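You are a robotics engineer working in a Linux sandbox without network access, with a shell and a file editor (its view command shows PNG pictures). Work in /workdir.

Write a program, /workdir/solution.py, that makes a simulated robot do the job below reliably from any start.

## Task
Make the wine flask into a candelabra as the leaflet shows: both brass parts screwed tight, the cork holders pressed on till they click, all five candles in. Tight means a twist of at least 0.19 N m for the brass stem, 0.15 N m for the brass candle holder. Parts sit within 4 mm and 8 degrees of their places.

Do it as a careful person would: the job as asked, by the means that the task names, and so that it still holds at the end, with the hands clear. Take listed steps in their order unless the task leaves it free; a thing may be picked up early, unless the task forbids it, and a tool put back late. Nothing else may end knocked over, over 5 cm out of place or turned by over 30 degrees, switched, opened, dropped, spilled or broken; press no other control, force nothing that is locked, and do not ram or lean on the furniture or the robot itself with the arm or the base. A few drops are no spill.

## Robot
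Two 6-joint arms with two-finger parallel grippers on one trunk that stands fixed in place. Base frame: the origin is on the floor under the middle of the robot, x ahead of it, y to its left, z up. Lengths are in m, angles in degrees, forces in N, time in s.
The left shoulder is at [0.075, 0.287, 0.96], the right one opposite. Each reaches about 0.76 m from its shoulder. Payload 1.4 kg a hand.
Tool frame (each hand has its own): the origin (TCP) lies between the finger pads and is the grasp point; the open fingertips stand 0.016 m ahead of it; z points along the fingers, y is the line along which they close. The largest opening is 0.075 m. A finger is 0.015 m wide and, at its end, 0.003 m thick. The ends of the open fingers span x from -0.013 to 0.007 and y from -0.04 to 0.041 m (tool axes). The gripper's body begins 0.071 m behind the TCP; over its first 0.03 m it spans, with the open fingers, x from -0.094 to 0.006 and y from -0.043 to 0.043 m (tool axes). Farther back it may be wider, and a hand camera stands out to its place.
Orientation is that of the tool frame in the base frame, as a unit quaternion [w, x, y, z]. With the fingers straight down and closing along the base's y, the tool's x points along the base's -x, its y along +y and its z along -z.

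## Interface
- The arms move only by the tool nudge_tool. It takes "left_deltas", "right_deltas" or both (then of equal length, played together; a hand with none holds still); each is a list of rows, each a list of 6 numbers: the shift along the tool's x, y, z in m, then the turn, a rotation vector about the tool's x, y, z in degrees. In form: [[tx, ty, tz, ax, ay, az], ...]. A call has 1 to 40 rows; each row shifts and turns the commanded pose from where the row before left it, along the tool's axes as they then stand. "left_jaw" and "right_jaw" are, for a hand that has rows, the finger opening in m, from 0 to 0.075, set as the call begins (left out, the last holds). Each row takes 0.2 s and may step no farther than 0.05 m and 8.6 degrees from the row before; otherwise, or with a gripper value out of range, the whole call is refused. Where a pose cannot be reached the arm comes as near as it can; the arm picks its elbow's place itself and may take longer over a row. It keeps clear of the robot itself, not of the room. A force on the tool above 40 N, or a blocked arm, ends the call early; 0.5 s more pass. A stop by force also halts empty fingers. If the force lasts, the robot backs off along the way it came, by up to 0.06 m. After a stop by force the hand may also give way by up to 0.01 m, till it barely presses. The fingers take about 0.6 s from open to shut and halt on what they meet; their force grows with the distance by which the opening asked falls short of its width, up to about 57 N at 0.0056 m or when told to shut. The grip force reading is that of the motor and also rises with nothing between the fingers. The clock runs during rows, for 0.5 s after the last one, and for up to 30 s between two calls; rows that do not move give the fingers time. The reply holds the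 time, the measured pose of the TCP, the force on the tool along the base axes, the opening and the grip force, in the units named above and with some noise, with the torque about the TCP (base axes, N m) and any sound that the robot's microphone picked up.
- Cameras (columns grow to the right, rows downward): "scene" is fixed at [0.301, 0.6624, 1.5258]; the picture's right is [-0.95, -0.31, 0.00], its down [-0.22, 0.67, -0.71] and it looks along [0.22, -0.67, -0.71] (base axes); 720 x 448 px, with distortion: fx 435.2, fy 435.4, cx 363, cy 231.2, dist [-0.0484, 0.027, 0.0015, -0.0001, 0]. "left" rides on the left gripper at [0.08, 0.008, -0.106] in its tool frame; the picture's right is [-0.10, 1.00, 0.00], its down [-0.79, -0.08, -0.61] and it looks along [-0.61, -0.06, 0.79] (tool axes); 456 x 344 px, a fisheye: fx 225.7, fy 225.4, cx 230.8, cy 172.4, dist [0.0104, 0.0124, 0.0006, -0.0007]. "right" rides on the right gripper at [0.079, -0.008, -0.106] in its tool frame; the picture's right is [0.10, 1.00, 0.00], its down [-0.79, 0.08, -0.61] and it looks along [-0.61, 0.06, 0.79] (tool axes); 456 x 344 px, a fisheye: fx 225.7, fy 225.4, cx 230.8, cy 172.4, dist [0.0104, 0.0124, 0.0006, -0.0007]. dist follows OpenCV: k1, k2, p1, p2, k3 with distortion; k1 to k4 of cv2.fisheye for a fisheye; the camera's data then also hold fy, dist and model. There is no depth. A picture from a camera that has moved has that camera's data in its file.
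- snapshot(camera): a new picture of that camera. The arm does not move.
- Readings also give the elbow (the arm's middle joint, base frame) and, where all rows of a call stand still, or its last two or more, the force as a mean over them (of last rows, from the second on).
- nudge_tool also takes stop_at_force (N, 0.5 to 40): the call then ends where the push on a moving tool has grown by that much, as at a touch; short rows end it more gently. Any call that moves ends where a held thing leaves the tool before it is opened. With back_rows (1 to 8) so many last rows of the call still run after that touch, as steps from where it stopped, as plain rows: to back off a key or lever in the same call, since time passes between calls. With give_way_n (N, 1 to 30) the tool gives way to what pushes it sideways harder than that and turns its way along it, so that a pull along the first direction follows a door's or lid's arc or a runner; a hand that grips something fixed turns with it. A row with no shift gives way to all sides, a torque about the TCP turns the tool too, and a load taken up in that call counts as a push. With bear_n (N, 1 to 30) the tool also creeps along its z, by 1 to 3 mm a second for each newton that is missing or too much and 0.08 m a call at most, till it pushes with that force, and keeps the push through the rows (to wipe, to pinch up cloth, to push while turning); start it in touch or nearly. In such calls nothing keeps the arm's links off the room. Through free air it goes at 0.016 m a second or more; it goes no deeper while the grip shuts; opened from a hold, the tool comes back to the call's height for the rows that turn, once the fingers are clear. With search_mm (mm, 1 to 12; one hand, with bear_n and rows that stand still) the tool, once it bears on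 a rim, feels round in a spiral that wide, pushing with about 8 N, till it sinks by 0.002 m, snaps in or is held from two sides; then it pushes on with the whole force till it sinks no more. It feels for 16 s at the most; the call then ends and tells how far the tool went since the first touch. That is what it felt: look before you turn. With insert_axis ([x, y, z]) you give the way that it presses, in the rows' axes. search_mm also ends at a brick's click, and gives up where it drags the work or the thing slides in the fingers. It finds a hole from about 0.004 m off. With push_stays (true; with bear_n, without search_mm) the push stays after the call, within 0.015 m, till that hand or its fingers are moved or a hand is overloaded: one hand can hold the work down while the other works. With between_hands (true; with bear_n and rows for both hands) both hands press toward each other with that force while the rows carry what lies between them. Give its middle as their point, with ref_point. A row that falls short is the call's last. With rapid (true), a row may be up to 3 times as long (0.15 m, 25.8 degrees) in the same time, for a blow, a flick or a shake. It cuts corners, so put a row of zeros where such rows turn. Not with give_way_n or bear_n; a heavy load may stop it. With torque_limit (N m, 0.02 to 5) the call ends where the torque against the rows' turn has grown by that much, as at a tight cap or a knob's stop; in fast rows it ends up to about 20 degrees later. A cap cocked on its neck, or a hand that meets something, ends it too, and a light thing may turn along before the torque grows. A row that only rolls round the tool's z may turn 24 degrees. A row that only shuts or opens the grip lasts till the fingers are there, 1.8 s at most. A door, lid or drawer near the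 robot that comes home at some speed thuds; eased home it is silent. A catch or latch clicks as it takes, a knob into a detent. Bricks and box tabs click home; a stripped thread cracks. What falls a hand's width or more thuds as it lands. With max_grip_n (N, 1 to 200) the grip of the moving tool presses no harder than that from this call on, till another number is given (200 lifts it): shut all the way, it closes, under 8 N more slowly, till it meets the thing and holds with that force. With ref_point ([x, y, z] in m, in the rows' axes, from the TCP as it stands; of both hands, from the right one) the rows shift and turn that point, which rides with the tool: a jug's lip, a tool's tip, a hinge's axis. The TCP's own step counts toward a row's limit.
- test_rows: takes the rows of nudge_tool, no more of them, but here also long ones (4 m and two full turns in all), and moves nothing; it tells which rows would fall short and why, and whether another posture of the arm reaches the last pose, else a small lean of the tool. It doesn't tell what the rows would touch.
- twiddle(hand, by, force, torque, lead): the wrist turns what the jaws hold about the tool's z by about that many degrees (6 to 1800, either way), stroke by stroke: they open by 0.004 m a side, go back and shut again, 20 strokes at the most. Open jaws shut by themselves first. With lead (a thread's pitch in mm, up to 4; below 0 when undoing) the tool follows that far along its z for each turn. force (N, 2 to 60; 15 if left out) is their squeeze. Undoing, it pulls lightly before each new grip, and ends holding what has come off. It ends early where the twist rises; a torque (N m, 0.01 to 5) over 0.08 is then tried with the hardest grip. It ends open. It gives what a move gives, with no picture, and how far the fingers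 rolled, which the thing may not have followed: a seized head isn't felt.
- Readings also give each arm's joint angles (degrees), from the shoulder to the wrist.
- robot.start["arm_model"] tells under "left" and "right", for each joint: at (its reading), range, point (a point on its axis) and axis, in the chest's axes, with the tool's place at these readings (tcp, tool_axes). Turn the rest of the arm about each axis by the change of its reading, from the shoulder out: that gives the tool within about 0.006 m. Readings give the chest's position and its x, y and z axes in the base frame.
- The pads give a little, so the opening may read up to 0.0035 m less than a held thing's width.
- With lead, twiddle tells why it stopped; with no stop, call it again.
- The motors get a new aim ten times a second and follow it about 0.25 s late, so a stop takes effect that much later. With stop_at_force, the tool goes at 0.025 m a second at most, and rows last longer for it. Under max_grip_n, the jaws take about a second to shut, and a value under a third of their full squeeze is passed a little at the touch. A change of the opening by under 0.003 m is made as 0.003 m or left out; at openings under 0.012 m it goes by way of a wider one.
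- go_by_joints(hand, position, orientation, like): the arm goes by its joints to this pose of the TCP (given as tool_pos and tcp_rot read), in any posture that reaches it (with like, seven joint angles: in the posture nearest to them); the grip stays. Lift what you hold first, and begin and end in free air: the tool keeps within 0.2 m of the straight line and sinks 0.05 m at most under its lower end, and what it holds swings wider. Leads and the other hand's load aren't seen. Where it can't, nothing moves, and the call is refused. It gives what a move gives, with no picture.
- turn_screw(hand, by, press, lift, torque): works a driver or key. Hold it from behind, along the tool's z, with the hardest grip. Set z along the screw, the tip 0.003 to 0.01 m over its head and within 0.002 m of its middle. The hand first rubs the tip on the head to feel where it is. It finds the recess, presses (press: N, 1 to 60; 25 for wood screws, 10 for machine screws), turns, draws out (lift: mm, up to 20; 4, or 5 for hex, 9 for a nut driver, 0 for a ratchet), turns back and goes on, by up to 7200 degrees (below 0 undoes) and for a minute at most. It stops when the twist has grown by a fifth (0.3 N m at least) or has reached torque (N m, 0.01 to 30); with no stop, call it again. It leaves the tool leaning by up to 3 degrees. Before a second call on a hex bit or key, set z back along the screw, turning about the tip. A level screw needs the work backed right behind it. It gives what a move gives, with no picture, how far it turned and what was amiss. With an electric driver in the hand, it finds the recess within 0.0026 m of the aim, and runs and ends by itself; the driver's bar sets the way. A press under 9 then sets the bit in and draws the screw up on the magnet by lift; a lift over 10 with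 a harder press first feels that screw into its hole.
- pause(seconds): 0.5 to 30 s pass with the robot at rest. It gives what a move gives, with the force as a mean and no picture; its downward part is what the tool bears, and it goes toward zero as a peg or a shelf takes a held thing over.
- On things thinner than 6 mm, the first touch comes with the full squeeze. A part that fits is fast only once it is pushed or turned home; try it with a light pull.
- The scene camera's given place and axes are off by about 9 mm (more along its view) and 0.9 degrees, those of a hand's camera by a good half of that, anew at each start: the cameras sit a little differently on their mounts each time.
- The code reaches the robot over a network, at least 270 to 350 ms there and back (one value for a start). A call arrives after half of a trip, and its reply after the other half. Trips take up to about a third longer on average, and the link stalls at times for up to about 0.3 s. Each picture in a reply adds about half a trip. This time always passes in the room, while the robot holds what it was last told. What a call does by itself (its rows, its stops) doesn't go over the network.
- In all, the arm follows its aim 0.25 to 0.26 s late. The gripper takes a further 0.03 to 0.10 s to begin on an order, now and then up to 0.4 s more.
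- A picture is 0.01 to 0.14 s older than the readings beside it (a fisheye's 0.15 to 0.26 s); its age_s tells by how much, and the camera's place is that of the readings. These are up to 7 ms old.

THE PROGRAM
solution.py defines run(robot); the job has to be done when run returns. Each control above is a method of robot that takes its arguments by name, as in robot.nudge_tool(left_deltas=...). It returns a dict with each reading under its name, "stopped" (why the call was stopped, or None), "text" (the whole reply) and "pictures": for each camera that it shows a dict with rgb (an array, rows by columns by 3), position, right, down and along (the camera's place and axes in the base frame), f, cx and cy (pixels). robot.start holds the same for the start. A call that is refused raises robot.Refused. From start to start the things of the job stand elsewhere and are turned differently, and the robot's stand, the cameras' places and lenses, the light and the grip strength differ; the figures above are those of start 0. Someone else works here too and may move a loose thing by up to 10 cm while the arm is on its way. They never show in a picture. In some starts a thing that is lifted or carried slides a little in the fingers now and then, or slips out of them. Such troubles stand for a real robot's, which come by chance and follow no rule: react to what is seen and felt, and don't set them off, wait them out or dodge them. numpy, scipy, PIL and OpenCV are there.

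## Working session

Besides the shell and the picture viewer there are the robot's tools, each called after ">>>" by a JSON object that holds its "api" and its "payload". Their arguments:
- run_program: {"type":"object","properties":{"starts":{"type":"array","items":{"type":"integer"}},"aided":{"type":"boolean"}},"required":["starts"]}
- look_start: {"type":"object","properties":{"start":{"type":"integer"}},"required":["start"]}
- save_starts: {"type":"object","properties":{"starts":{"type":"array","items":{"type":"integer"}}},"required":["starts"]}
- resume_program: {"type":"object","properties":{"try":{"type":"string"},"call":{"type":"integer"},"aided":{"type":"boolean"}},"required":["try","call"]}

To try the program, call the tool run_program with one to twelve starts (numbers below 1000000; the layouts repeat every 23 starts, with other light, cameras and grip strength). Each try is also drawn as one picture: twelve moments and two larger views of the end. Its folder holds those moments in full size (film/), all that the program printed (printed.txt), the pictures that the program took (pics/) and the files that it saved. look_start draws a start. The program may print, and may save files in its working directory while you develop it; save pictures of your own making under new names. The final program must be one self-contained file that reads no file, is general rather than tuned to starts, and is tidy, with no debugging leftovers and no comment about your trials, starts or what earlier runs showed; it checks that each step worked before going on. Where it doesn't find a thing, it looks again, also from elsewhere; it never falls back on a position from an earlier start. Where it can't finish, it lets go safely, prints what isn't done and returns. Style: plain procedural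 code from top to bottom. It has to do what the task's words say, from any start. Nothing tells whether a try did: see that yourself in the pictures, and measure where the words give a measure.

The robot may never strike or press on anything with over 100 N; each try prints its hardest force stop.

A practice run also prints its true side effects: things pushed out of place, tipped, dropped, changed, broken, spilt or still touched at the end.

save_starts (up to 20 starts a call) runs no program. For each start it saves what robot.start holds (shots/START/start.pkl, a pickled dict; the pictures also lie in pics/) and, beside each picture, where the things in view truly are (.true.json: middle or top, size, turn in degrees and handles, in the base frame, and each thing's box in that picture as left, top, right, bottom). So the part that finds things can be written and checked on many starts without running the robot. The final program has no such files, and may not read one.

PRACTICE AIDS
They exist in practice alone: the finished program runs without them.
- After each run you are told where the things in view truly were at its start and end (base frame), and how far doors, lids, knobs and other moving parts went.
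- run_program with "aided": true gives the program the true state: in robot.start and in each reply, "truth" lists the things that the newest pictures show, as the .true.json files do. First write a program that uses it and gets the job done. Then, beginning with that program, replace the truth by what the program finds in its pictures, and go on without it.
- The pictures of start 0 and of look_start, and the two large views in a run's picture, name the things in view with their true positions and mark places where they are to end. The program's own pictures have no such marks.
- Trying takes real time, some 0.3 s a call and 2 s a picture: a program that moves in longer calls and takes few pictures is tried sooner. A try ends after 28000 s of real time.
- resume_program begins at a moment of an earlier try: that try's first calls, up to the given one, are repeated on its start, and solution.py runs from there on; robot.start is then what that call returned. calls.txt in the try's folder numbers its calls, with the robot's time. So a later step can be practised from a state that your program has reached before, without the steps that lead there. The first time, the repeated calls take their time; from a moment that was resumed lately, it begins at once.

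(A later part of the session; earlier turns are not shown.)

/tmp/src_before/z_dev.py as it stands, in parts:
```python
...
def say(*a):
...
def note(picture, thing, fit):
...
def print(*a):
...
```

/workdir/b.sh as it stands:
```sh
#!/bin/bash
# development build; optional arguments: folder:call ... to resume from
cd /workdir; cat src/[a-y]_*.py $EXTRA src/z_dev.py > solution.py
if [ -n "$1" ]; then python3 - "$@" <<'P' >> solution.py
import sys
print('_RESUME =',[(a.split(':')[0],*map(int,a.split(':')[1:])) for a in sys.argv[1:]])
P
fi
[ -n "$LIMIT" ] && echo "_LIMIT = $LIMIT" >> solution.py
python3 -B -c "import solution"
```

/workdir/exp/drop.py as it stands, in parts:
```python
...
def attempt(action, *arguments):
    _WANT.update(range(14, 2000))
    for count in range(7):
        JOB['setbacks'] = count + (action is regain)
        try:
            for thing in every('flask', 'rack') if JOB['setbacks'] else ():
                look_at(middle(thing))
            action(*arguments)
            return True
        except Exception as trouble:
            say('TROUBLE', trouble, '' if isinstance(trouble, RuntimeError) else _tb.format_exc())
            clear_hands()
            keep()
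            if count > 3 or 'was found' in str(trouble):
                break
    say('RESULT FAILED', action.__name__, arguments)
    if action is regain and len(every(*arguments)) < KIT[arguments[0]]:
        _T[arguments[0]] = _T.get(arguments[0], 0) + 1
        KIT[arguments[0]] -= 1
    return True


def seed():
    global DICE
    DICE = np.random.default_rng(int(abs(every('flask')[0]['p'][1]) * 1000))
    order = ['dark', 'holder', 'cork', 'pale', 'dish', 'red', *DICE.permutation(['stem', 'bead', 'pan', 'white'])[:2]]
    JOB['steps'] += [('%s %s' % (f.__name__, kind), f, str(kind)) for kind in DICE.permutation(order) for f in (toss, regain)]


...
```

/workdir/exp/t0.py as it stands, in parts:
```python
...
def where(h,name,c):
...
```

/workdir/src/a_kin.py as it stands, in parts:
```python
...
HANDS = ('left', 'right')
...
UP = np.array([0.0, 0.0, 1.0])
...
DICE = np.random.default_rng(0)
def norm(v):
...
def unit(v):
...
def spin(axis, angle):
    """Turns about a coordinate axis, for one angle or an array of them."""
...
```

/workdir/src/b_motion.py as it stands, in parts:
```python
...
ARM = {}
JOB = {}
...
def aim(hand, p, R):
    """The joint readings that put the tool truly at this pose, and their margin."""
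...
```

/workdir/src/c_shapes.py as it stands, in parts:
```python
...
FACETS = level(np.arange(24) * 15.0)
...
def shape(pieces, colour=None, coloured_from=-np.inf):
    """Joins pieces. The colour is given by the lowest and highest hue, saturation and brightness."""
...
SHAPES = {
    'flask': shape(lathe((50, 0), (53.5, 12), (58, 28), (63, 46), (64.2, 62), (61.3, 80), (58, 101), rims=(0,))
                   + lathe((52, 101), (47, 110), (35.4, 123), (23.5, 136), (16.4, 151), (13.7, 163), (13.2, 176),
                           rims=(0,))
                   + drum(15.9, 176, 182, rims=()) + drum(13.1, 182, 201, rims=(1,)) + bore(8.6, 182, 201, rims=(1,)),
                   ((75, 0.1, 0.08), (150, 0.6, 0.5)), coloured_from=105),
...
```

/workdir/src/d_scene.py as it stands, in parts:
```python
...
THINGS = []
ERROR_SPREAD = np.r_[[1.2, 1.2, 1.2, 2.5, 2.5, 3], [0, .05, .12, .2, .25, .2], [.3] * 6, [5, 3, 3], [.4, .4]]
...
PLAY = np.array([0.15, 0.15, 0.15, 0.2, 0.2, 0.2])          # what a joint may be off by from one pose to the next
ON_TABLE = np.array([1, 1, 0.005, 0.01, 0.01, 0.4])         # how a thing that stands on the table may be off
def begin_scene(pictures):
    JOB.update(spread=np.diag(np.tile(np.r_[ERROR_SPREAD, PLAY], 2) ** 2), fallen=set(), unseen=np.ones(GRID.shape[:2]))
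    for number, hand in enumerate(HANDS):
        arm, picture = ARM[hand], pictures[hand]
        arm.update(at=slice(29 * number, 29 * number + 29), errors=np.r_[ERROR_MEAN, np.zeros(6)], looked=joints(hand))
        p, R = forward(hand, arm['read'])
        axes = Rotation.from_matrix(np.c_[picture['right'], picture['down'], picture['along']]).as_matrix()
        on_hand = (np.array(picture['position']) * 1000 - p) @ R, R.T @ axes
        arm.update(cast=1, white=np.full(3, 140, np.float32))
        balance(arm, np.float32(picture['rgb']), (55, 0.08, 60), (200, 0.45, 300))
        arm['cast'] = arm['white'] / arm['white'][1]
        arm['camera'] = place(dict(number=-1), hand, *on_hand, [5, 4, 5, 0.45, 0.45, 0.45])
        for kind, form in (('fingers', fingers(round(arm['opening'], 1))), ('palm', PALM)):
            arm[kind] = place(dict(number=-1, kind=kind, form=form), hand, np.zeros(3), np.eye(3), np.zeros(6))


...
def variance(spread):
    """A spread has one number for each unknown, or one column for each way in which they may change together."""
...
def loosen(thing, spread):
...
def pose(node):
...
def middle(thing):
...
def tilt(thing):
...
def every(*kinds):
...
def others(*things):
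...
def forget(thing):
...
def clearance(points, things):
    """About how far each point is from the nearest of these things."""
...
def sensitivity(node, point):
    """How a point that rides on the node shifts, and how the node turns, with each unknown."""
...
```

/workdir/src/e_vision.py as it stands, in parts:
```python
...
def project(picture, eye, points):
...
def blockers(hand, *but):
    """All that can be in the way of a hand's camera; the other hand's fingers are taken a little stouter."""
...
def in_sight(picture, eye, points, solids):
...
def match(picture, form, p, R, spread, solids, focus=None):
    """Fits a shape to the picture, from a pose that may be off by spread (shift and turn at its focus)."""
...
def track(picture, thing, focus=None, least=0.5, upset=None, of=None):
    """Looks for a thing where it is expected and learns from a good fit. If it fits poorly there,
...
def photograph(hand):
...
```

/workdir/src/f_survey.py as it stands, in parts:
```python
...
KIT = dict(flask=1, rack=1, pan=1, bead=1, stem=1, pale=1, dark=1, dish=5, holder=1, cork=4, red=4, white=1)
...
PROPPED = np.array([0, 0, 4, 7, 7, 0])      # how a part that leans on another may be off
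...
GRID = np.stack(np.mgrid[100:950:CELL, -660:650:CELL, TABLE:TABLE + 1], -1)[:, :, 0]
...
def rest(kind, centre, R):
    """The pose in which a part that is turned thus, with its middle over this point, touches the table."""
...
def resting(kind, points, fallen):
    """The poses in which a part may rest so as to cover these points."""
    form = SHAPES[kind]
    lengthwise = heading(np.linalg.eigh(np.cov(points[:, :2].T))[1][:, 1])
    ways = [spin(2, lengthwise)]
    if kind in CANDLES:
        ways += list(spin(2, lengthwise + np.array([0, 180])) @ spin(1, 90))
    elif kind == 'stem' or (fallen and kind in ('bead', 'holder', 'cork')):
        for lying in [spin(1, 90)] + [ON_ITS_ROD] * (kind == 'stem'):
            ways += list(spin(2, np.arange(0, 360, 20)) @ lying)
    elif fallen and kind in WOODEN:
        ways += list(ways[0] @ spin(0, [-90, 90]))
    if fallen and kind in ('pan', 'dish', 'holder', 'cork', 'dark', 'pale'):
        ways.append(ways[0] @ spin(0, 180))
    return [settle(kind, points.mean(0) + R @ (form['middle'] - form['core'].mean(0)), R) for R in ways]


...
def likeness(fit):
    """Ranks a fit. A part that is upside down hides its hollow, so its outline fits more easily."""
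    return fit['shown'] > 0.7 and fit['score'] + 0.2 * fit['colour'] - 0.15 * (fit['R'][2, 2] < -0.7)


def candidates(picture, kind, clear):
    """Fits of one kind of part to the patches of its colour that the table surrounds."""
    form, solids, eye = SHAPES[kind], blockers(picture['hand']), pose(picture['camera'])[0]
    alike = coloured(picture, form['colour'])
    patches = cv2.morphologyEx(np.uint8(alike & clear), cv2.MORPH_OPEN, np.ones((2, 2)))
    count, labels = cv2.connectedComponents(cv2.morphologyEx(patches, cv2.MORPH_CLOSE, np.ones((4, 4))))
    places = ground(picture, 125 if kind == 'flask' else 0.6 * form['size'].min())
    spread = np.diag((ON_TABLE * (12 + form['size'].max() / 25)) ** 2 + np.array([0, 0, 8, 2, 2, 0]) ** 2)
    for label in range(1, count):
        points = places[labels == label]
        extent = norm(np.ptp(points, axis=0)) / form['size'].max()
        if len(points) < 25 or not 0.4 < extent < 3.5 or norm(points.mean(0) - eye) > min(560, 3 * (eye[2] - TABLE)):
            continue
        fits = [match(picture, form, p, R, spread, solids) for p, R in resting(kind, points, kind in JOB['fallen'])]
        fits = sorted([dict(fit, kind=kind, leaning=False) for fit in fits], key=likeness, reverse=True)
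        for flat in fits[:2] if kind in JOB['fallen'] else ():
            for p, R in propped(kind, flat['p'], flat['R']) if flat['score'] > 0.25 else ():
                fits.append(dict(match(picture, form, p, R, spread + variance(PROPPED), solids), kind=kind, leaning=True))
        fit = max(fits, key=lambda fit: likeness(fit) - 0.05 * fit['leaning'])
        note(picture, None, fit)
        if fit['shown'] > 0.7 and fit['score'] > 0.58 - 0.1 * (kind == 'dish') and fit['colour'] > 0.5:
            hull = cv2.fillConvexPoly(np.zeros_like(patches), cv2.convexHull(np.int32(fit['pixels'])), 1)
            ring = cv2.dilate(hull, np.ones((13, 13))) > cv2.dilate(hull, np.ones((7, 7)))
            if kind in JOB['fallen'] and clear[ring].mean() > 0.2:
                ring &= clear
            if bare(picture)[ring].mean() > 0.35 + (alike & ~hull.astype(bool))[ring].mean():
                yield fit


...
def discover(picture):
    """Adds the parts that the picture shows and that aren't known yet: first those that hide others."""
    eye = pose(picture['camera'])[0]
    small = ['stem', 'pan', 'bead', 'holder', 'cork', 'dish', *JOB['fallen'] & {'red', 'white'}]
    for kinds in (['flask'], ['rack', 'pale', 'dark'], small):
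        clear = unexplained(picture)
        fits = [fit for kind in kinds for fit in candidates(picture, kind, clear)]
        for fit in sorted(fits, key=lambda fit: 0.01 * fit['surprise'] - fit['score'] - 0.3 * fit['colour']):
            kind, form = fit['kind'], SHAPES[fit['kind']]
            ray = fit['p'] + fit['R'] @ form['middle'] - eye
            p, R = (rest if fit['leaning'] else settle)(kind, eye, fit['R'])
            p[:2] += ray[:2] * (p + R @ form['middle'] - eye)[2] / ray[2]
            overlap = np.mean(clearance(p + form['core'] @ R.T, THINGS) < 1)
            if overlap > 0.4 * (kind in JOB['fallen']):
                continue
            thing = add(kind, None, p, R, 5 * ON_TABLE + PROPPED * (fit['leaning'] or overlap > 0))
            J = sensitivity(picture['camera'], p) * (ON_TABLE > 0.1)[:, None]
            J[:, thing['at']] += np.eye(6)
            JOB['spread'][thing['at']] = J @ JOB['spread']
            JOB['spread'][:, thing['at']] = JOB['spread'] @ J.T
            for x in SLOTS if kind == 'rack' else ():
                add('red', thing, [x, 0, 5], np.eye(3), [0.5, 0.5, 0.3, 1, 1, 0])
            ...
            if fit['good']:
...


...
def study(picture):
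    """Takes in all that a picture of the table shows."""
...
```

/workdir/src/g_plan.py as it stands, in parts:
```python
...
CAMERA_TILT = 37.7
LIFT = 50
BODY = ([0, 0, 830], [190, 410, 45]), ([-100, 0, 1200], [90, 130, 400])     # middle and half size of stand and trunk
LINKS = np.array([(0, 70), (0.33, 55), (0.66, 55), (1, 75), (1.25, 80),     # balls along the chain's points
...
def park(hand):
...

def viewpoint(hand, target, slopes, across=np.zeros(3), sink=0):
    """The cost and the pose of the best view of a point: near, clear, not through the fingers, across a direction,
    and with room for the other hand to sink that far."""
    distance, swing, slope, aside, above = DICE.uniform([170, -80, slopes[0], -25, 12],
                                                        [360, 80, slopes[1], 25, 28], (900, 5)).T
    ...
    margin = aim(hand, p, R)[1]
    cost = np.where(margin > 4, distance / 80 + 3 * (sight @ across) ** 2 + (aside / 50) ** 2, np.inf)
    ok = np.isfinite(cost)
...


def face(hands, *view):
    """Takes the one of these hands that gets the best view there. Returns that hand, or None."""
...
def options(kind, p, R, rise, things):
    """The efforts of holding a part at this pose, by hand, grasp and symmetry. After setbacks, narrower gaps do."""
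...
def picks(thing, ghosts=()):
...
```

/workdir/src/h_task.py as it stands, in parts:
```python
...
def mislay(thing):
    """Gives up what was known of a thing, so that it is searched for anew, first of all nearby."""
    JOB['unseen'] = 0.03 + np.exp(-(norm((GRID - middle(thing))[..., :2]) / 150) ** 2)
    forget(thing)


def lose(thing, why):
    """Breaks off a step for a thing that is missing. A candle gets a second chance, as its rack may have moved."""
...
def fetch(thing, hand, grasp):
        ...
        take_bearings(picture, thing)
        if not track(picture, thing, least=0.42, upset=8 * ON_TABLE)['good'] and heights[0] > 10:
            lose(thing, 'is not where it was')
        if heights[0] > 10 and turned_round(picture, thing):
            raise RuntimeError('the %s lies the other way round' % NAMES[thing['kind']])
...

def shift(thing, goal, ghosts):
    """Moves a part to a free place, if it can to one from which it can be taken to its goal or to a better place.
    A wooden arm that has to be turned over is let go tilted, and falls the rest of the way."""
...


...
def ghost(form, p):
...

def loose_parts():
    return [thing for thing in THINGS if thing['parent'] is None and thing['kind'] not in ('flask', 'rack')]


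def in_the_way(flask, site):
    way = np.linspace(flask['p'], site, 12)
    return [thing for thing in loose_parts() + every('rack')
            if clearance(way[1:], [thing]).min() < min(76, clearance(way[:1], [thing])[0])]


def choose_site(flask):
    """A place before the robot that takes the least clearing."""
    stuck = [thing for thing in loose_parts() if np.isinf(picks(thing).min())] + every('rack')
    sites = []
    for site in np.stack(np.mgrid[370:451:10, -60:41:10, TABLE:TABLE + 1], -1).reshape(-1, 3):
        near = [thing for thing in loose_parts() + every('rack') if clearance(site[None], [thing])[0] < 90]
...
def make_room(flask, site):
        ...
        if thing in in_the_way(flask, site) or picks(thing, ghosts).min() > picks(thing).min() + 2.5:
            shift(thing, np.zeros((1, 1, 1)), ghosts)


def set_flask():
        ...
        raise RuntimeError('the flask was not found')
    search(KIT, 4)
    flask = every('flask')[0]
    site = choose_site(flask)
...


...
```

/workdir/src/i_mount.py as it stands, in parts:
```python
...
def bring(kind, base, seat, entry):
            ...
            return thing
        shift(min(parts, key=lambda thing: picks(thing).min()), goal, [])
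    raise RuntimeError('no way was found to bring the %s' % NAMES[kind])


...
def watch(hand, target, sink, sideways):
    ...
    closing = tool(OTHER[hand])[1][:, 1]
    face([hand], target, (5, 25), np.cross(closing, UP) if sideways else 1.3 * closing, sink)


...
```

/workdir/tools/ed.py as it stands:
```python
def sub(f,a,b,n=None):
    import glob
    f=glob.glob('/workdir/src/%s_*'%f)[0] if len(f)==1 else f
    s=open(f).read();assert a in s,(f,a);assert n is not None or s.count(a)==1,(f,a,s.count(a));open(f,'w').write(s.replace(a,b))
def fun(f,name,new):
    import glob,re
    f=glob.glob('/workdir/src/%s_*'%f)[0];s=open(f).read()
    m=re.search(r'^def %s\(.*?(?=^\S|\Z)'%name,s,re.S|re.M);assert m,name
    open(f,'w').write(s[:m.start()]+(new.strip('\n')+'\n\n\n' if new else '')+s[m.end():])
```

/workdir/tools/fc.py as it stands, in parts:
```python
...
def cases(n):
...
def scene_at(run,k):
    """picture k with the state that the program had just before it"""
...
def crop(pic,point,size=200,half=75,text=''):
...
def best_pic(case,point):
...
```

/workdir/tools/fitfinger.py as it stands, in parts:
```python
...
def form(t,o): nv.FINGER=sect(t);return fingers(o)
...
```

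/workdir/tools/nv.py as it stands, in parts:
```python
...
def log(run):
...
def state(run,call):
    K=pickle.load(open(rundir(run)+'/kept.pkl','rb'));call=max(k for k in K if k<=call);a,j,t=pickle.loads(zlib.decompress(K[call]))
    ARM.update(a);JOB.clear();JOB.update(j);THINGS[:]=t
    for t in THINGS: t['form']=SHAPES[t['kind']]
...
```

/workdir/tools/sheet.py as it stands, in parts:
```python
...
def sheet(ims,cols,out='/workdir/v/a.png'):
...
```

```bash
cd /workdir && cp -r src old/src053pre && cat > /tmp/e.py <<'E'
from ed import *
fun('f','turned_round','''
def ends_agree(picture, holder):
    """How clearly a holder shows the wide socket in its top or the narrow hole in its foot; below 0 if swapped."""
    eye, (p, R) = pose(picture['camera']), pose(holder)
    facing = unit(eye[0] - middle(holder)) @ R[:, 2]
    rings = p + (np.multiply.outer([1.2, 5.3, 9.8], FACETS) + 28 * (facing > 0) * UP) @ R.T
    if abs(facing) < 0.35 or not in_sight(picture, eye, rings[1], blockers(picture['hand'], holder)).all():
        return 0
    tones = np.log(cv2.remap(picture['tone'], np.float32(project(picture, eye, rings)), None, cv2.INTER_LINEAR).mean(2))
    hole, ring, rim = abs(tones - np.median(tones[2])).mean(1)
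    return facing * np.clip(ring - rim - 0.3 * max(hole - rim, 0.4), -0.2, 0.2)


def turned_round(picture, thing):
    """A part that has fallen may lie either way round. Sets right what is known of it, and tells if that was needed."""
    kind, form, (p, R) = thing['kind'], thing['form'], pose(thing)
    if 'agreement' not in thing or kind not in JOB['fallen'] - {'flask', 'stem', 'bead'}:
        return False
    swapped = rest(kind, p + R[:, 2] * (2 * form['core'].mean(0) - form['middle'])[2], R @ spin(0, 180))
    if kind in ('holder', 'cork'):
        evidence = ends_agree(picture, thing)
    else:
        spread, solids = variance([4, 4, 2, 2, 2, 2]), blockers(picture['hand'], thing)
        known, other = (likeness(match(picture, form, *way, spread, solids)) for way in ((p, R), swapped))
        evidence = known - other if known and other else 0
    agreement = thing['agreement'] + evidence / norm(pose(picture['camera'])[0] - p) ** 2
    say('  ENDS', kind, middle(thing).round(), tilt(thing), norm(pose(picture['camera'])[0] - p).round(), float(evidence), agreement < 0)
    thing['agreement'] = abs(agreement)
    if agreement < 0:
        thing['p'], thing['R'] = swapped
        loosen(thing, 3 * ON_TABLE)
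    return agreement < 0
''')
sub('f',"""            J = sensitivity(picture['camera'], p) * (ON_TABLE > 0.1)[:, None]
""","""            if JOB['fallen']:
                thing['agreement'] = 0
            J = sensitivity(picture['camera'], p) * (ON_TABLE > 0.1)[:, None]
""")
sub('f',"0.15 * (fit['R'][2, 2] < -0.7)","0.12 * (fit['R'][2, 2] < -0.7)")
sub('f',"""    elif kind == 'stem' or (fallen and kind in ('bead', 'holder', 'cork')):""","""    elif kind == 'stem' or (fallen and kind in ('bead', 'holder', 'cork', 'pan', 'dish')):""")
sub('f',"""                fits.append(dict(match(picture, form, p, R, spread + variance(PROPPED), solids), kind=kind, leaning=True))
""","""                fit = match(picture, form, p, R, spread + variance(PROPPED), solids)
                fits.append(dict(fit, kind=kind, leaning=True))
""")
sub('f',"""        note(picture, None, fit)
""","""        note(picture, None, fit)
        if fit['score'] > 0.4 and fit['colour'] > 0.5:
            JOB['glimpses'].append((kind, fit['p'] + fit['R'] @ form['middle'], fit['score']))
""")
sub('f','''    """Fits of one kind of part to the patches of its colour that the table surrounds."""''','''    """Fits of one kind of part to the patches of its colour that the table surrounds.
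    Even a poor fit is noted as a glimpse, for a closer look should such a part be missing."""''')
sub('d',"""    JOB.update(spread=np.diag(np.tile(np.r_[ERROR_SPREAD, PLAY], 2) ** 2), fallen=set(), unseen=np.ones(GRID.shape[:2]))
""","""    JOB['spread'] = variance(np.tile(np.r_[ERROR_SPREAD, PLAY], 2))
    JOB.update(fallen=set(), unseen=np.ones(GRID.shape[:2]), glimpses=[])
""")
fun('h','look_at','''
def look_at(target, away=NEAR):
    """Studies a spot of the table from above, with whichever hand sees it better."""
    hand = face(HANDS, target + 15 * UP, (45, 85), away)
    if hand:
        study(photograph(hand))
        park(hand)
''')
fun('h','search','''
def likeliest_place(kinds):
    """Where to look next for these kinds of things: where one was glimpsed, or into the least seen corner."""
    possible = (JOB['inside'] > 15) & (JOB['leaflet'] > 10) & (JOB['clutter'] > 10)
    possible &= (GRID[..., 0] < 790) & (abs(GRID[..., 1] + 40) < 560)
    vacant = possible & (clearance(GRID, THINGS) > 12)
    chance = cv2.GaussianBlur(vacant * JOB['unseen'] * (1.1 - JOB['bare']), (0, 0), 8) * vacant
    for kind, point, score in JOB['glimpses']:
        if kind in kinds and clearance(point[None], every(kind) if kind in JOB['fallen'] else THINGS)[0] > 20:
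            near = np.exp(-(norm((GRID - point)[..., :2]) / 15) ** 2)
            chance = np.maximum(chance, 100 * (score - 0.38) * near * possible * JOB['unseen'])
    return GRID.reshape(-1, 3)[chance.argmax()]


def search(kinds, views):
    """Looks around till all things of these kinds are known, from farther away for the long ones."""
    for _ in range(views):
        for kind, count in KIT.items():
            ranked = sorted(every(kind), key=lambda thing: -thing['belief'] - 9 * thing['mounted'])
            for thing in ranked[count:]:
                say('surplus', kind, middle(thing))
                forget(thing)
                JOB['unseen'] += norm(GRID - middle(thing)) < 60
        missing = [kind for kind in kinds if len(every(kind)) < KIT[kind]]
        if not missing:
            return
        target = likeliest_place(missing)
        say('search', missing, target)
        JOB['unseen'] *= np.where(norm(GRID - target) < 70, 0.4, 1)
        look_at(target, NEAR + 0.65 * max(SHAPES[kind]['size'].max() for kind in missing))
''')
sub('h',"""    JOB['unseen'] = 0.03 + np.exp(-(norm((GRID - middle(thing))[..., :2]) / 150) ** 2)
""","""    JOB.update(unseen=0.03 + np.exp(-(norm((GRID - middle(thing))[..., :2]) / 150) ** 2), glimpses=[])
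""")
sub('h',"    search(KIT, 4)\n","    search(KIT, 10)\n")
sub('g',"LIFT = 50\n","NEAR = 170                                  # the least distance from which a camera watches\nLIFT = 50\n")
sub('g','''def viewpoint(hand, target, slopes, across=np.zeros(3), sink=0):
    """The cost and the pose of the best view of a point: near, clear, not through the fingers, across a direction,
    and with room for the other hand to sink that far."""
    distance, swing, slope, aside, above = DICE.uniform([170, -80''','''def viewpoint(hand, target, slopes, away=NEAR, across=np.zeros(3), sink=0):
    """The cost and the pose of the best view of a point: about that far away, clear, not through the fingers,
    across a direction, and with room for the other hand to sink that far."""
    distance, swing, slope, aside, above = DICE.uniform([NEAR, -80''')
sub('g',"distance / 80 + 3 *","(NEAR + abs(distance - away)) / 80 + 3 *")
sub('i',"face([hand], target, (5, 25), np.cross","face([hand], target, (5, 25), NEAR, np.cross")
E
./py /tmp/e.py; python3 tools/lint.py | head -8; grep -c "search" runs/04[67]*/say.txt runs/05[01]*/say.txt | tr '\n' ' '; cat tools/cover.py
```

```text
unused top: []
lathe UNDEFINED {'sign', 'rims', 'x'}
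loft UNDEFINED {'sign'}
seed shadows {'DICE'}
note unused {'picture'}
run UNDEFINED {'slim', 'wrapped', 'call'}
single keys ['_tcp_rot', '_tool_pos', '_opening', '_deltas', 'short', '_jaw', 'down', 'along', 'f', 'fy', 'cx', 'cy', 'dist', 'surplus', 'search', 'fetch', 'pitch', 'put', 'shift', 'site', 'from', 'bring', 'screw', 'cross', 'STEP', 'TOSS', 'truth', 'RESULT', 'seed', 'rb', 'Trouble', 'While', 'REFUSED', 'left_', 'right_', 'chest', 'TEXT', 'nudge_tool', 'pause', 'test_rows', 'twiddle', 'go_by_joints', 'real', 'cpu', 'w', 'period', 'roll', 'point', 'like', 'orientation', 'default', 'force', 'max_grip_n', 'endpoint', 'stout', 'initial', 'borderMode', 'full_matrices', 'indices', 'return_predecessors', 'across', 'sink', 'ghosts', 'precision', 'suppress', 'linewidth', 'legacy', 'extra', 'Refused', 'arm', 'call']
runs/046_start207/say.txt:3 runs/046_start208/say.txt:0 runs/046_start209/say.txt:1 runs/046_start210/say.txt:0 runs/046_start211/say.txt:0 runs/046_start212/say.txt:1 runs/046_start213/say.txt:0 runs/046_start214/say.txt:0 runs/046_start215/say.txt:1 runs/046_start216/say.txt:1 runs/046_start217/say.txt:0 runs/046_start218/say.txt:1 runs/047_start209/say.txt:4 runs/047_start213/say.txt:14 runs/047_start215/say.txt:29 runs/050_start112/say.txt:2 runs/050_start210/say.txt:0 runs/050_start216/say.txt:0 runs/050_start219/say.txt:1 runs/050_start228/say.txt:1 runs/051_start228/say.txt:0 import nv
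from nv import *
import sys
G=nv.__dict__
G['say']=lambda *a:None
LOG=[]
def fetch(thing,hand,grasp):
    LOG.append('%s%.0f'%(hand[0],between(pose(thing)[1]@grasp[1][:,2],-UP)))
def put_down(thing,p,R):
    p2,R2=settle(thing['kind'],p+R@thing['form']['middle'],R if R[2,2]>-.8 or R[2,2]<-.99 else R@spin(0,60));thing.update(p=p2,R=R2);LOG.append('>%.0f'%between(R[:,2],UP))
G.update(fetch=fetch,put_down=put_down,search=lambda *a:None)
run,call,N=sys.argv[1],int(sys.argv[2]),int(sys.argv[3])
rng=np.random.default_rng(1)
for spec in sys.argv[4:]:
    kind,tl=spec.split(':');tl=float(tl);res=[];nsh=[]
    for n in range(N):
        state(run,call);JOB['setbacks']=1
        t=[t for t in every(kind) if not t['mounted']][0];t['parent']=None
        while True:
            c=np.r_[rng.uniform([290,-450],[600,400]),TABLE]
            p,R=settle(kind,c,spin(2,rng.uniform(0,360))@spin(0,tl))
            if clearance(p+t['form']['skin']@R.T,others(t)).min()>3 and on_grid(JOB['inside'],c)>15: break
        t.update(p=p,R=R)
        if kind=='stem': args=(every('flask')[0],189*UP,12)
        elif kind in('cork','red') or (kind=='dish' and mounted('holder')):
            args=(mounted('dark')[0],np.array([PEG*rng.choice([-1,1]),0,dict(cork=16,red=32,dish=14)[kind]]),12)
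        else: args=(every('stem')[0],dict(pan=22,dark=32.4,pale=32.4,bead=46.4,dish=70.4,holder=77)[kind]*UP,ROD-dict(pan=22,dark=32.4,pale=39,bead=46.4,dish=70.4,holder=77)[kind])
        LOG.clear();t0=time.time();ok=False
        for sb in (1,2,4,6):
            JOB['setbacks']=sb
            try: bring(kind,*args);ok=True;break
            except RuntimeError as e: LOG.append('!'+str(e)[-6:])
        res.append(ok);nsh.append(sum('>' in x for x in LOG))
        if not ok or any('!' in x for x in LOG) or N<4: print('  ',spec,c[:2].round(),'head %.0f'%heading(R[:,2]),ok,' '.join(LOG),'%.0fs'%(time.time()-t0),flush=True)
    print(spec,sum(res),'of',N,nsh,flush=True)
```

```bash
cd /workdir && cat > /tmp/e.py <<'E'
from ed import *
sub('h','''def shift(thing, goal, ghosts):
''','''def loose_parts():
    return [thing for thing in THINGS if thing['parent'] is None and thing['kind'] not in ('flask', 'rack')]


def hindrance(thing):
    """The nearest loose part that can be taken away, if it is loose parts that bar the way to this one."""
    if np.isinf(picks(thing).min()) and options(thing['kind'], *pose(thing), LIFT, others(*loose_parts())).min() < np.inf:
        for other in sorted(loose_parts(), key=lambda other: clearance(middle(thing)[None], [other])[0])[:4]:
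            if picks(other).min() < np.inf:
                return other
    return None


def shift(thing, ghosts=(), goal=np.zeros((1, 1, 1))):
''')
sub('h','''def loose_parts():
    return [thing for thing in THINGS if thing['parent'] is None and thing['kind'] not in ('flask', 'rack')]


def in_the_way''','def in_the_way')
sub('h',"shift(thing, np.zeros((1, 1, 1)), ghosts)","shift(thing, ghosts)")
sub('h',"def shift(thing, ghosts=(), goal","def shift(thing, ghosts, goal")
sub('i',"""        shift(min(parts, key=lambda thing: picks(thing).min()), goal, [])
""","""        thing = min(parts, key=lambda thing: picks(thing).min())
        if other := hindrance(thing):
            shift(other, [ghost(SHAPES['flask'], middle(thing) - 50 * UP)])
        else:
            shift(thing, [], goal)
""")
sub('h',"""    if np.isinf(picks(thing).min()) and options(thing['kind'], *pose(thing), LIFT, others(*loose_parts())).min() < np.inf:
""","""    unhindered = options(thing['kind'], *pose(thing), LIFT, others(thing, *loose_parts()))
    if unhindered.min() < picks(thing).min() == np.inf:
""")
E
./py /tmp/e.py; python3 tools/lint.py | head -3 | cut -c1-200; awk 'length>120{print FILENAME": "FNR}' src/[a-y]*.py; sed -i 's/ARM.update(a);JOB.clear();JOB.update(j)/ARM.update(a);JOB.clear();JOB.update(glimpses=[]);JOB.update(j)/' tools/nv.py
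cat > /tmp/a.py <<'E'
from fc import *
import nv
for run,k0,kind in (('52_212',33,'pale'),):
    pic=scene_at(run,k0);JOB['glimpses']=[];study(pic);print(JOB['glimpses']);t=likeliest_place([kind]);print(t)
    for h in HANDS: 
        c,_,p,R=viewpoint(h,t+15*UP,(45,85),300);print(c,norm(p+R@ARM[h]['camera']['p']-t))
for run,call,kind in (('52_207',260,'cork'),('52_215',170,'holder'),('52_218',500,'stem'),('52_214',240,'holder')):
    state(run,call);t=[t for t in every(kind) if not t['mounted']][0]
    for sb in (1,4,6):
        JOB['setbacks']=sb;o=hindrance(t);print(run,sb,middle(t).round(),tilt(t).round(),picks(t).min(),o and (o['kind'],middle(o).round()),every('flask')[0]['p'].round())
E
./py /tmp/a.py
```

```text
unused top: []
lathe UNDEFINED {'sign', 'rims', 'x'}
loft UNDEFINED {'sign'}
src/f_survey.py: 172
src/g_plan.py: 151
src/h_task.py: 96
src/h_task.py: 142
src/i_mount.py: 159
src/i_mount.py: 214
[('rack', array([163.31, -41.48, 754.8 ]), np.float64(0.4139819416783445)), ('pale', array([433.69,  40.59, 750.5 ]), np.float64(0.6928379392629411)), ('cork', array([ 165.19, -215.39,  747.04]), np.float64(0.4545564800110942)), ('cork', array([161.85, -50.81, 763.43]), np.float64(0.47558844386610566)), ('cork', array([620.62, -46.06, 752.48]), np.float64(0.46551951399631897))]
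[440.  35. 740.]
3.071043444468815 311.55736226801787
3.058443901149931 312.38903157839917Traceback (most recent call last):
  File "/tmp/a.py", line 8, in <module>
    state(run,call);t=[t for t in every(kind) if not t['mounted']][0]
                      ~~~~~~~~~~~~~~~~~~~~~~~~~~~~~~~~~~~~~~~~~~~~^^^
IndexError: list index out of range
```

```bash
cd /workdir && awk 'length>120 && !/say\(/{print FILENAME": "FNR}' src/[a-y]*.py; cat > /tmp/a.py <<'E'
from fc import *
import nv
T=[]
for case in cases(52):
    if not any('got at' in t for t in case['tr']): continue
    s=[x for x in open(case['d']+'/say.txt') if 'got at' in x and case['call']<int(x[1:].split('|')[0])<=case['endcall']][0]
    call=int(s[1:].split('|')[0]);kind=case['kind']
    state(case['run'],call);ts=[t for t in every(kind) if not t['mounted']]
    if not ts: print(case['run'],'none');continue
    t=ts[0]
    for sb in (1,4,6,8):
        JOB['setbacks']=sb;o=hindrance(t);print(case['run'],kind,sb,middle(t).round(),tilt(t).round(),picks(t).min(),o and (o['kind'],middle(o).round()),every('flask')[0]['p'].round(),options(kind,*pose(t),LIFT,[]).min())
    c=middle(t);T.append(crop(scene_at(case['run'],best_pic(case,c)),c,300,160,case['run']))
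sheet(T,3)
E
./py /tmp/a.py
```

```text
src/g_plan.py: 151
52_207 none
52_211 none
52_213 none
52_214 none
52_215 none
52_218 noneTraceback (most recent call last):
  File "/tmp/a.py", line 14, in <module>
    sheet(T,3)
    ~~~~~^^^^^
  File "/workdir/tools/sheet.py", line 11, in sheet
    H=max(i.shape[0] for i in ims);W=max(i.shape[1] for i in ims)
ValueError: max() iterable argument is empty
```

View /workdir/v/a.png

```text
The path /workdir/v/a.png does not exist. Please provide a valid path.
```

```bash
cd /workdir && sed -i "s/state(case\['run'\],call);/state(case['run'],call+12);/" /tmp/a.py && ./py /tmp/a.py; sed -n 141,158p src/g_plan.py
```

```text
52_207 cork 1 [704. -42. 752.] 90.0 inf None [394.  -3. 740.] inf
52_207 cork 4 [704. -42. 752.] 90.0 29.055032724861547 None [394.  -3. 740.] 25.555032724861547
52_207 cork 6 [704. -42. 752.] 90.0 29.055032724861547 None [394.  -3. 740.] 25.555032724861547
52_207 cork 8 [704. -42. 752.] 90.0 29.055032724861547 None [394.  -3. 740.] 25.555032724861547
52_211 holder 1 [ 547. -182.  754.] 90.0 inf ('stem', array([ 562., -192.,  758.])) [395. -14. 740.] 1.7007872518217915
52_211 holder 4 [ 547. -182.  754.] 90.0 13.05157897477959 None [395. -14. 740.] 1.7007872518217915
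52_211 holder 6 [ 547. -182.  754.] 90.0 13.05157897477959 None [395. -14. 740.] 1.7007872518217915
52_211 holder 8 [ 547. -182.  754.] 90.0 13.05157897477959 None [395. -14. 740.] 1.7007872518217915
52_213 holder 1 [ 632. -234.  754.] 90.0 inf ('cork', array([ 594., -230.,  754.])) [399. -11. 740.] 1.32746039600043
52_213 holder 4 [ 632. -234.  754.] 90.0 inf ('cork', array([ 624., -261.,  754.])) [399. -11. 740.] 1.32746039600043
52_213 holder 6 [ 632. -234.  754.] 90.0 inf ('cork', array([ 624., -261.,  754.])) [399. -11. 740.] 1.32746039600043
52_213 holder 8 [ 632. -234.  754.] 90.0 18.405044189977357 None [399. -11. 740.] 1.32746039600043
52_214 holder 1 [ 710. -324.  754.] 90.0 inf ('cork', array([ 693., -354.,  754.])) [409. -21. 740.] 1.3725617752803618
52_214 holder 4 [ 710. -324.  754.] 90.0 inf ('cork', array([ 693., -354.,  754.])) [409. -21. 740.] 1.3725617752803618
52_214 holder 6 [ 710. -324.  754.] 90.0 inf ('cork', array([ 693., -354.,  754.])) [409. -21. 740.] 1.3725617752803618
52_214 holder 8 [ 710. -324.  754.] 90.0 12.452980991859423 None [409. -21. 740.] 1.3725617752803618
52_215 holder 1 [475. -59. 754.] 90.0 inf None [400. -31. 740.] 1.838424642701386
52_215 holder 4 [475. -59. 754.] 90.0 15.70717871541289 None [400. -31. 740.] 1.838424642701386
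52_215 holder 6 [475. -59. 754.] 90.0 15.70717871541289 None [400. -31. 740.] 1.838424642701386
52_215 holder 8 [475. -59. 754.] 90.0 15.70717871541289 None [400. -31. 740.] 1.838424642701386
52_218 stem 1 [305. -29. 753.] 104.0 inf None [397.  -3. 740.] 3.4076293244441045
52_218 stem 4 [305. -29. 753.] 104.0 inf None [397.  -3. 740.] 3.4076293244441045
52_218 stem 6 [305. -29. 753.] 104.0 22.74826741997806 None [397.  -3. 740.] 3.4076293244441045
52_218 stem 8 [305. -29. 753.] 104.0 22.307315749129852 None [397.  -3. 740.] 3.4076293244441045
def viewpoint(hand, target, slopes, away=NEAR, across=np.zeros(3), sink=0):
    """The cost and the pose of the best view of a point: about that far away, clear, not through the fingers,
    across a direction, and with room for the other hand to sink that far."""
    distance, swing, slope, aside, above = DICE.uniform([NEAR, -80, slopes[0], -25, 12],
                                                        [360, 80, slopes[1], 25, 28], (900, 5)).T
    swing += heading(target - SHOULDER[hand])
    sight = attitude(swing, 90 - slope)[..., 2]
    R = attitude(swing + aside, 90 - slope - CAMERA_TILT + above)
    p = target - distance[:, None] * sight - R @ ARM[hand]['camera']['p']
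    margin = aim(hand, p, R)[1]
    cost = np.where(margin > 4, (NEAR + abs(distance - away)) / 80 + 3 * (sight @ across) ** 2 + (aside / 50) ** 2, np.inf)
    ok = np.isfinite(cost)
    gap = np.min([gaps(hand, aim(hand, p[ok] + rise * UP, R[ok])[0], ARM[hand]['opening']) for rise in {0, sink}], 0)
    view = room(target - sight[ok, None] * np.arange(45, 170, 12)[:, None], THINGS, OTHER[hand]).min(1)
    cost[ok] += np.where(gap > 18, 20 / gap.clip(1), np.inf) + 12 / (view.clip(0) + 3)
    return cost.min(), hand, p[cost.argmin()], R[cost.argmin()]
```

View /workdir/v/a.png

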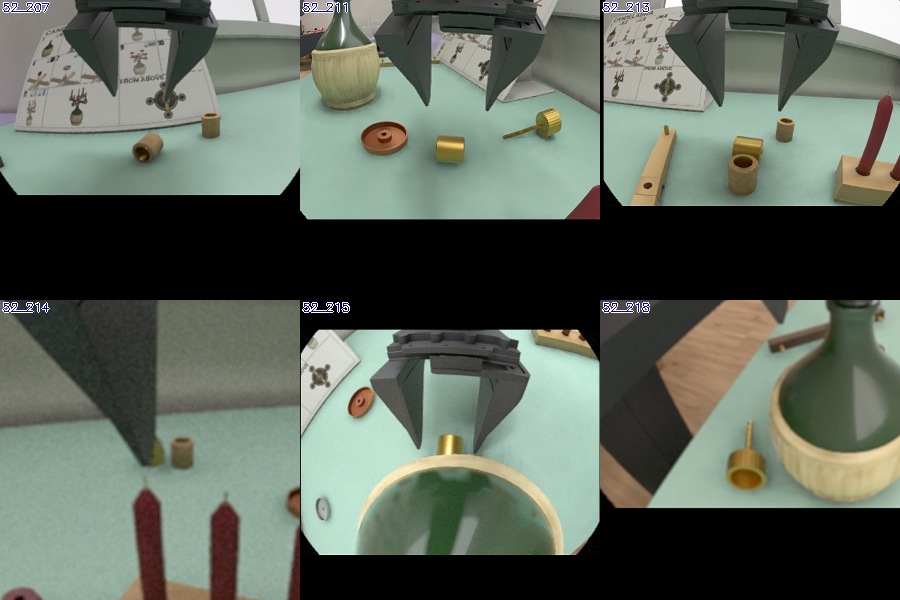

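```bash
cd /workdir && cat > /tmp/e.py <<'E'
from ed import *
sub('g',"""    margin = aim(hand, p, R)[1]
    cost = np.where(margin > 4, (NEAR + abs(distance - away)) / 80 + 3 * (sight @ across) ** 2 + (aside / 50) ** 2, np.inf)
    ok = np.isfinite(cost)
""","""    ok = aim(hand, p, R)[1] > 4
    cost = np.where(ok, abs(distance - away) / 80 + 3 * (sight @ across) ** 2 + (aside / 50) ** 2, np.inf)
""")
sub('h',"""        if not track(picture, thing, least=0.42, upset=8 * ON_TABLE)['good'] and heights[0] > 10:
            lose(thing, 'is not where it was')
""","""        fit = track(picture, thing, least=0.42, upset=8 * ON_TABLE)
        if heights[0] > 10 and fit['shown'] > 0.45 and not fit['good']:
            lose(thing, 'is not where it was')
""")
sub('j',"for count in range(7):","for count in range(9):")
sub('exp/drop.py',"if count > 3 or 'was found' in str(trouble):","if count > 5 or 'was found' in str(trouble):")
sub('exp/drop.py',"order = ['dark', 'holder', 'cork', 'pale', 'dish', 'red', *DICE.permutation(['stem', 'bead', 'pan', 'white'])[:2]]","order = ['dark', 'holder', 'pan', 'pale', 'dish', 'stem', *DICE.permutation(['cork', 'bead', 'red', 'white'])[:2]]")
E
./py /tmp/e.py && LIMIT=2400 EXTRA=exp/drop.py ./b.sh
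```

```text
(no output)
```

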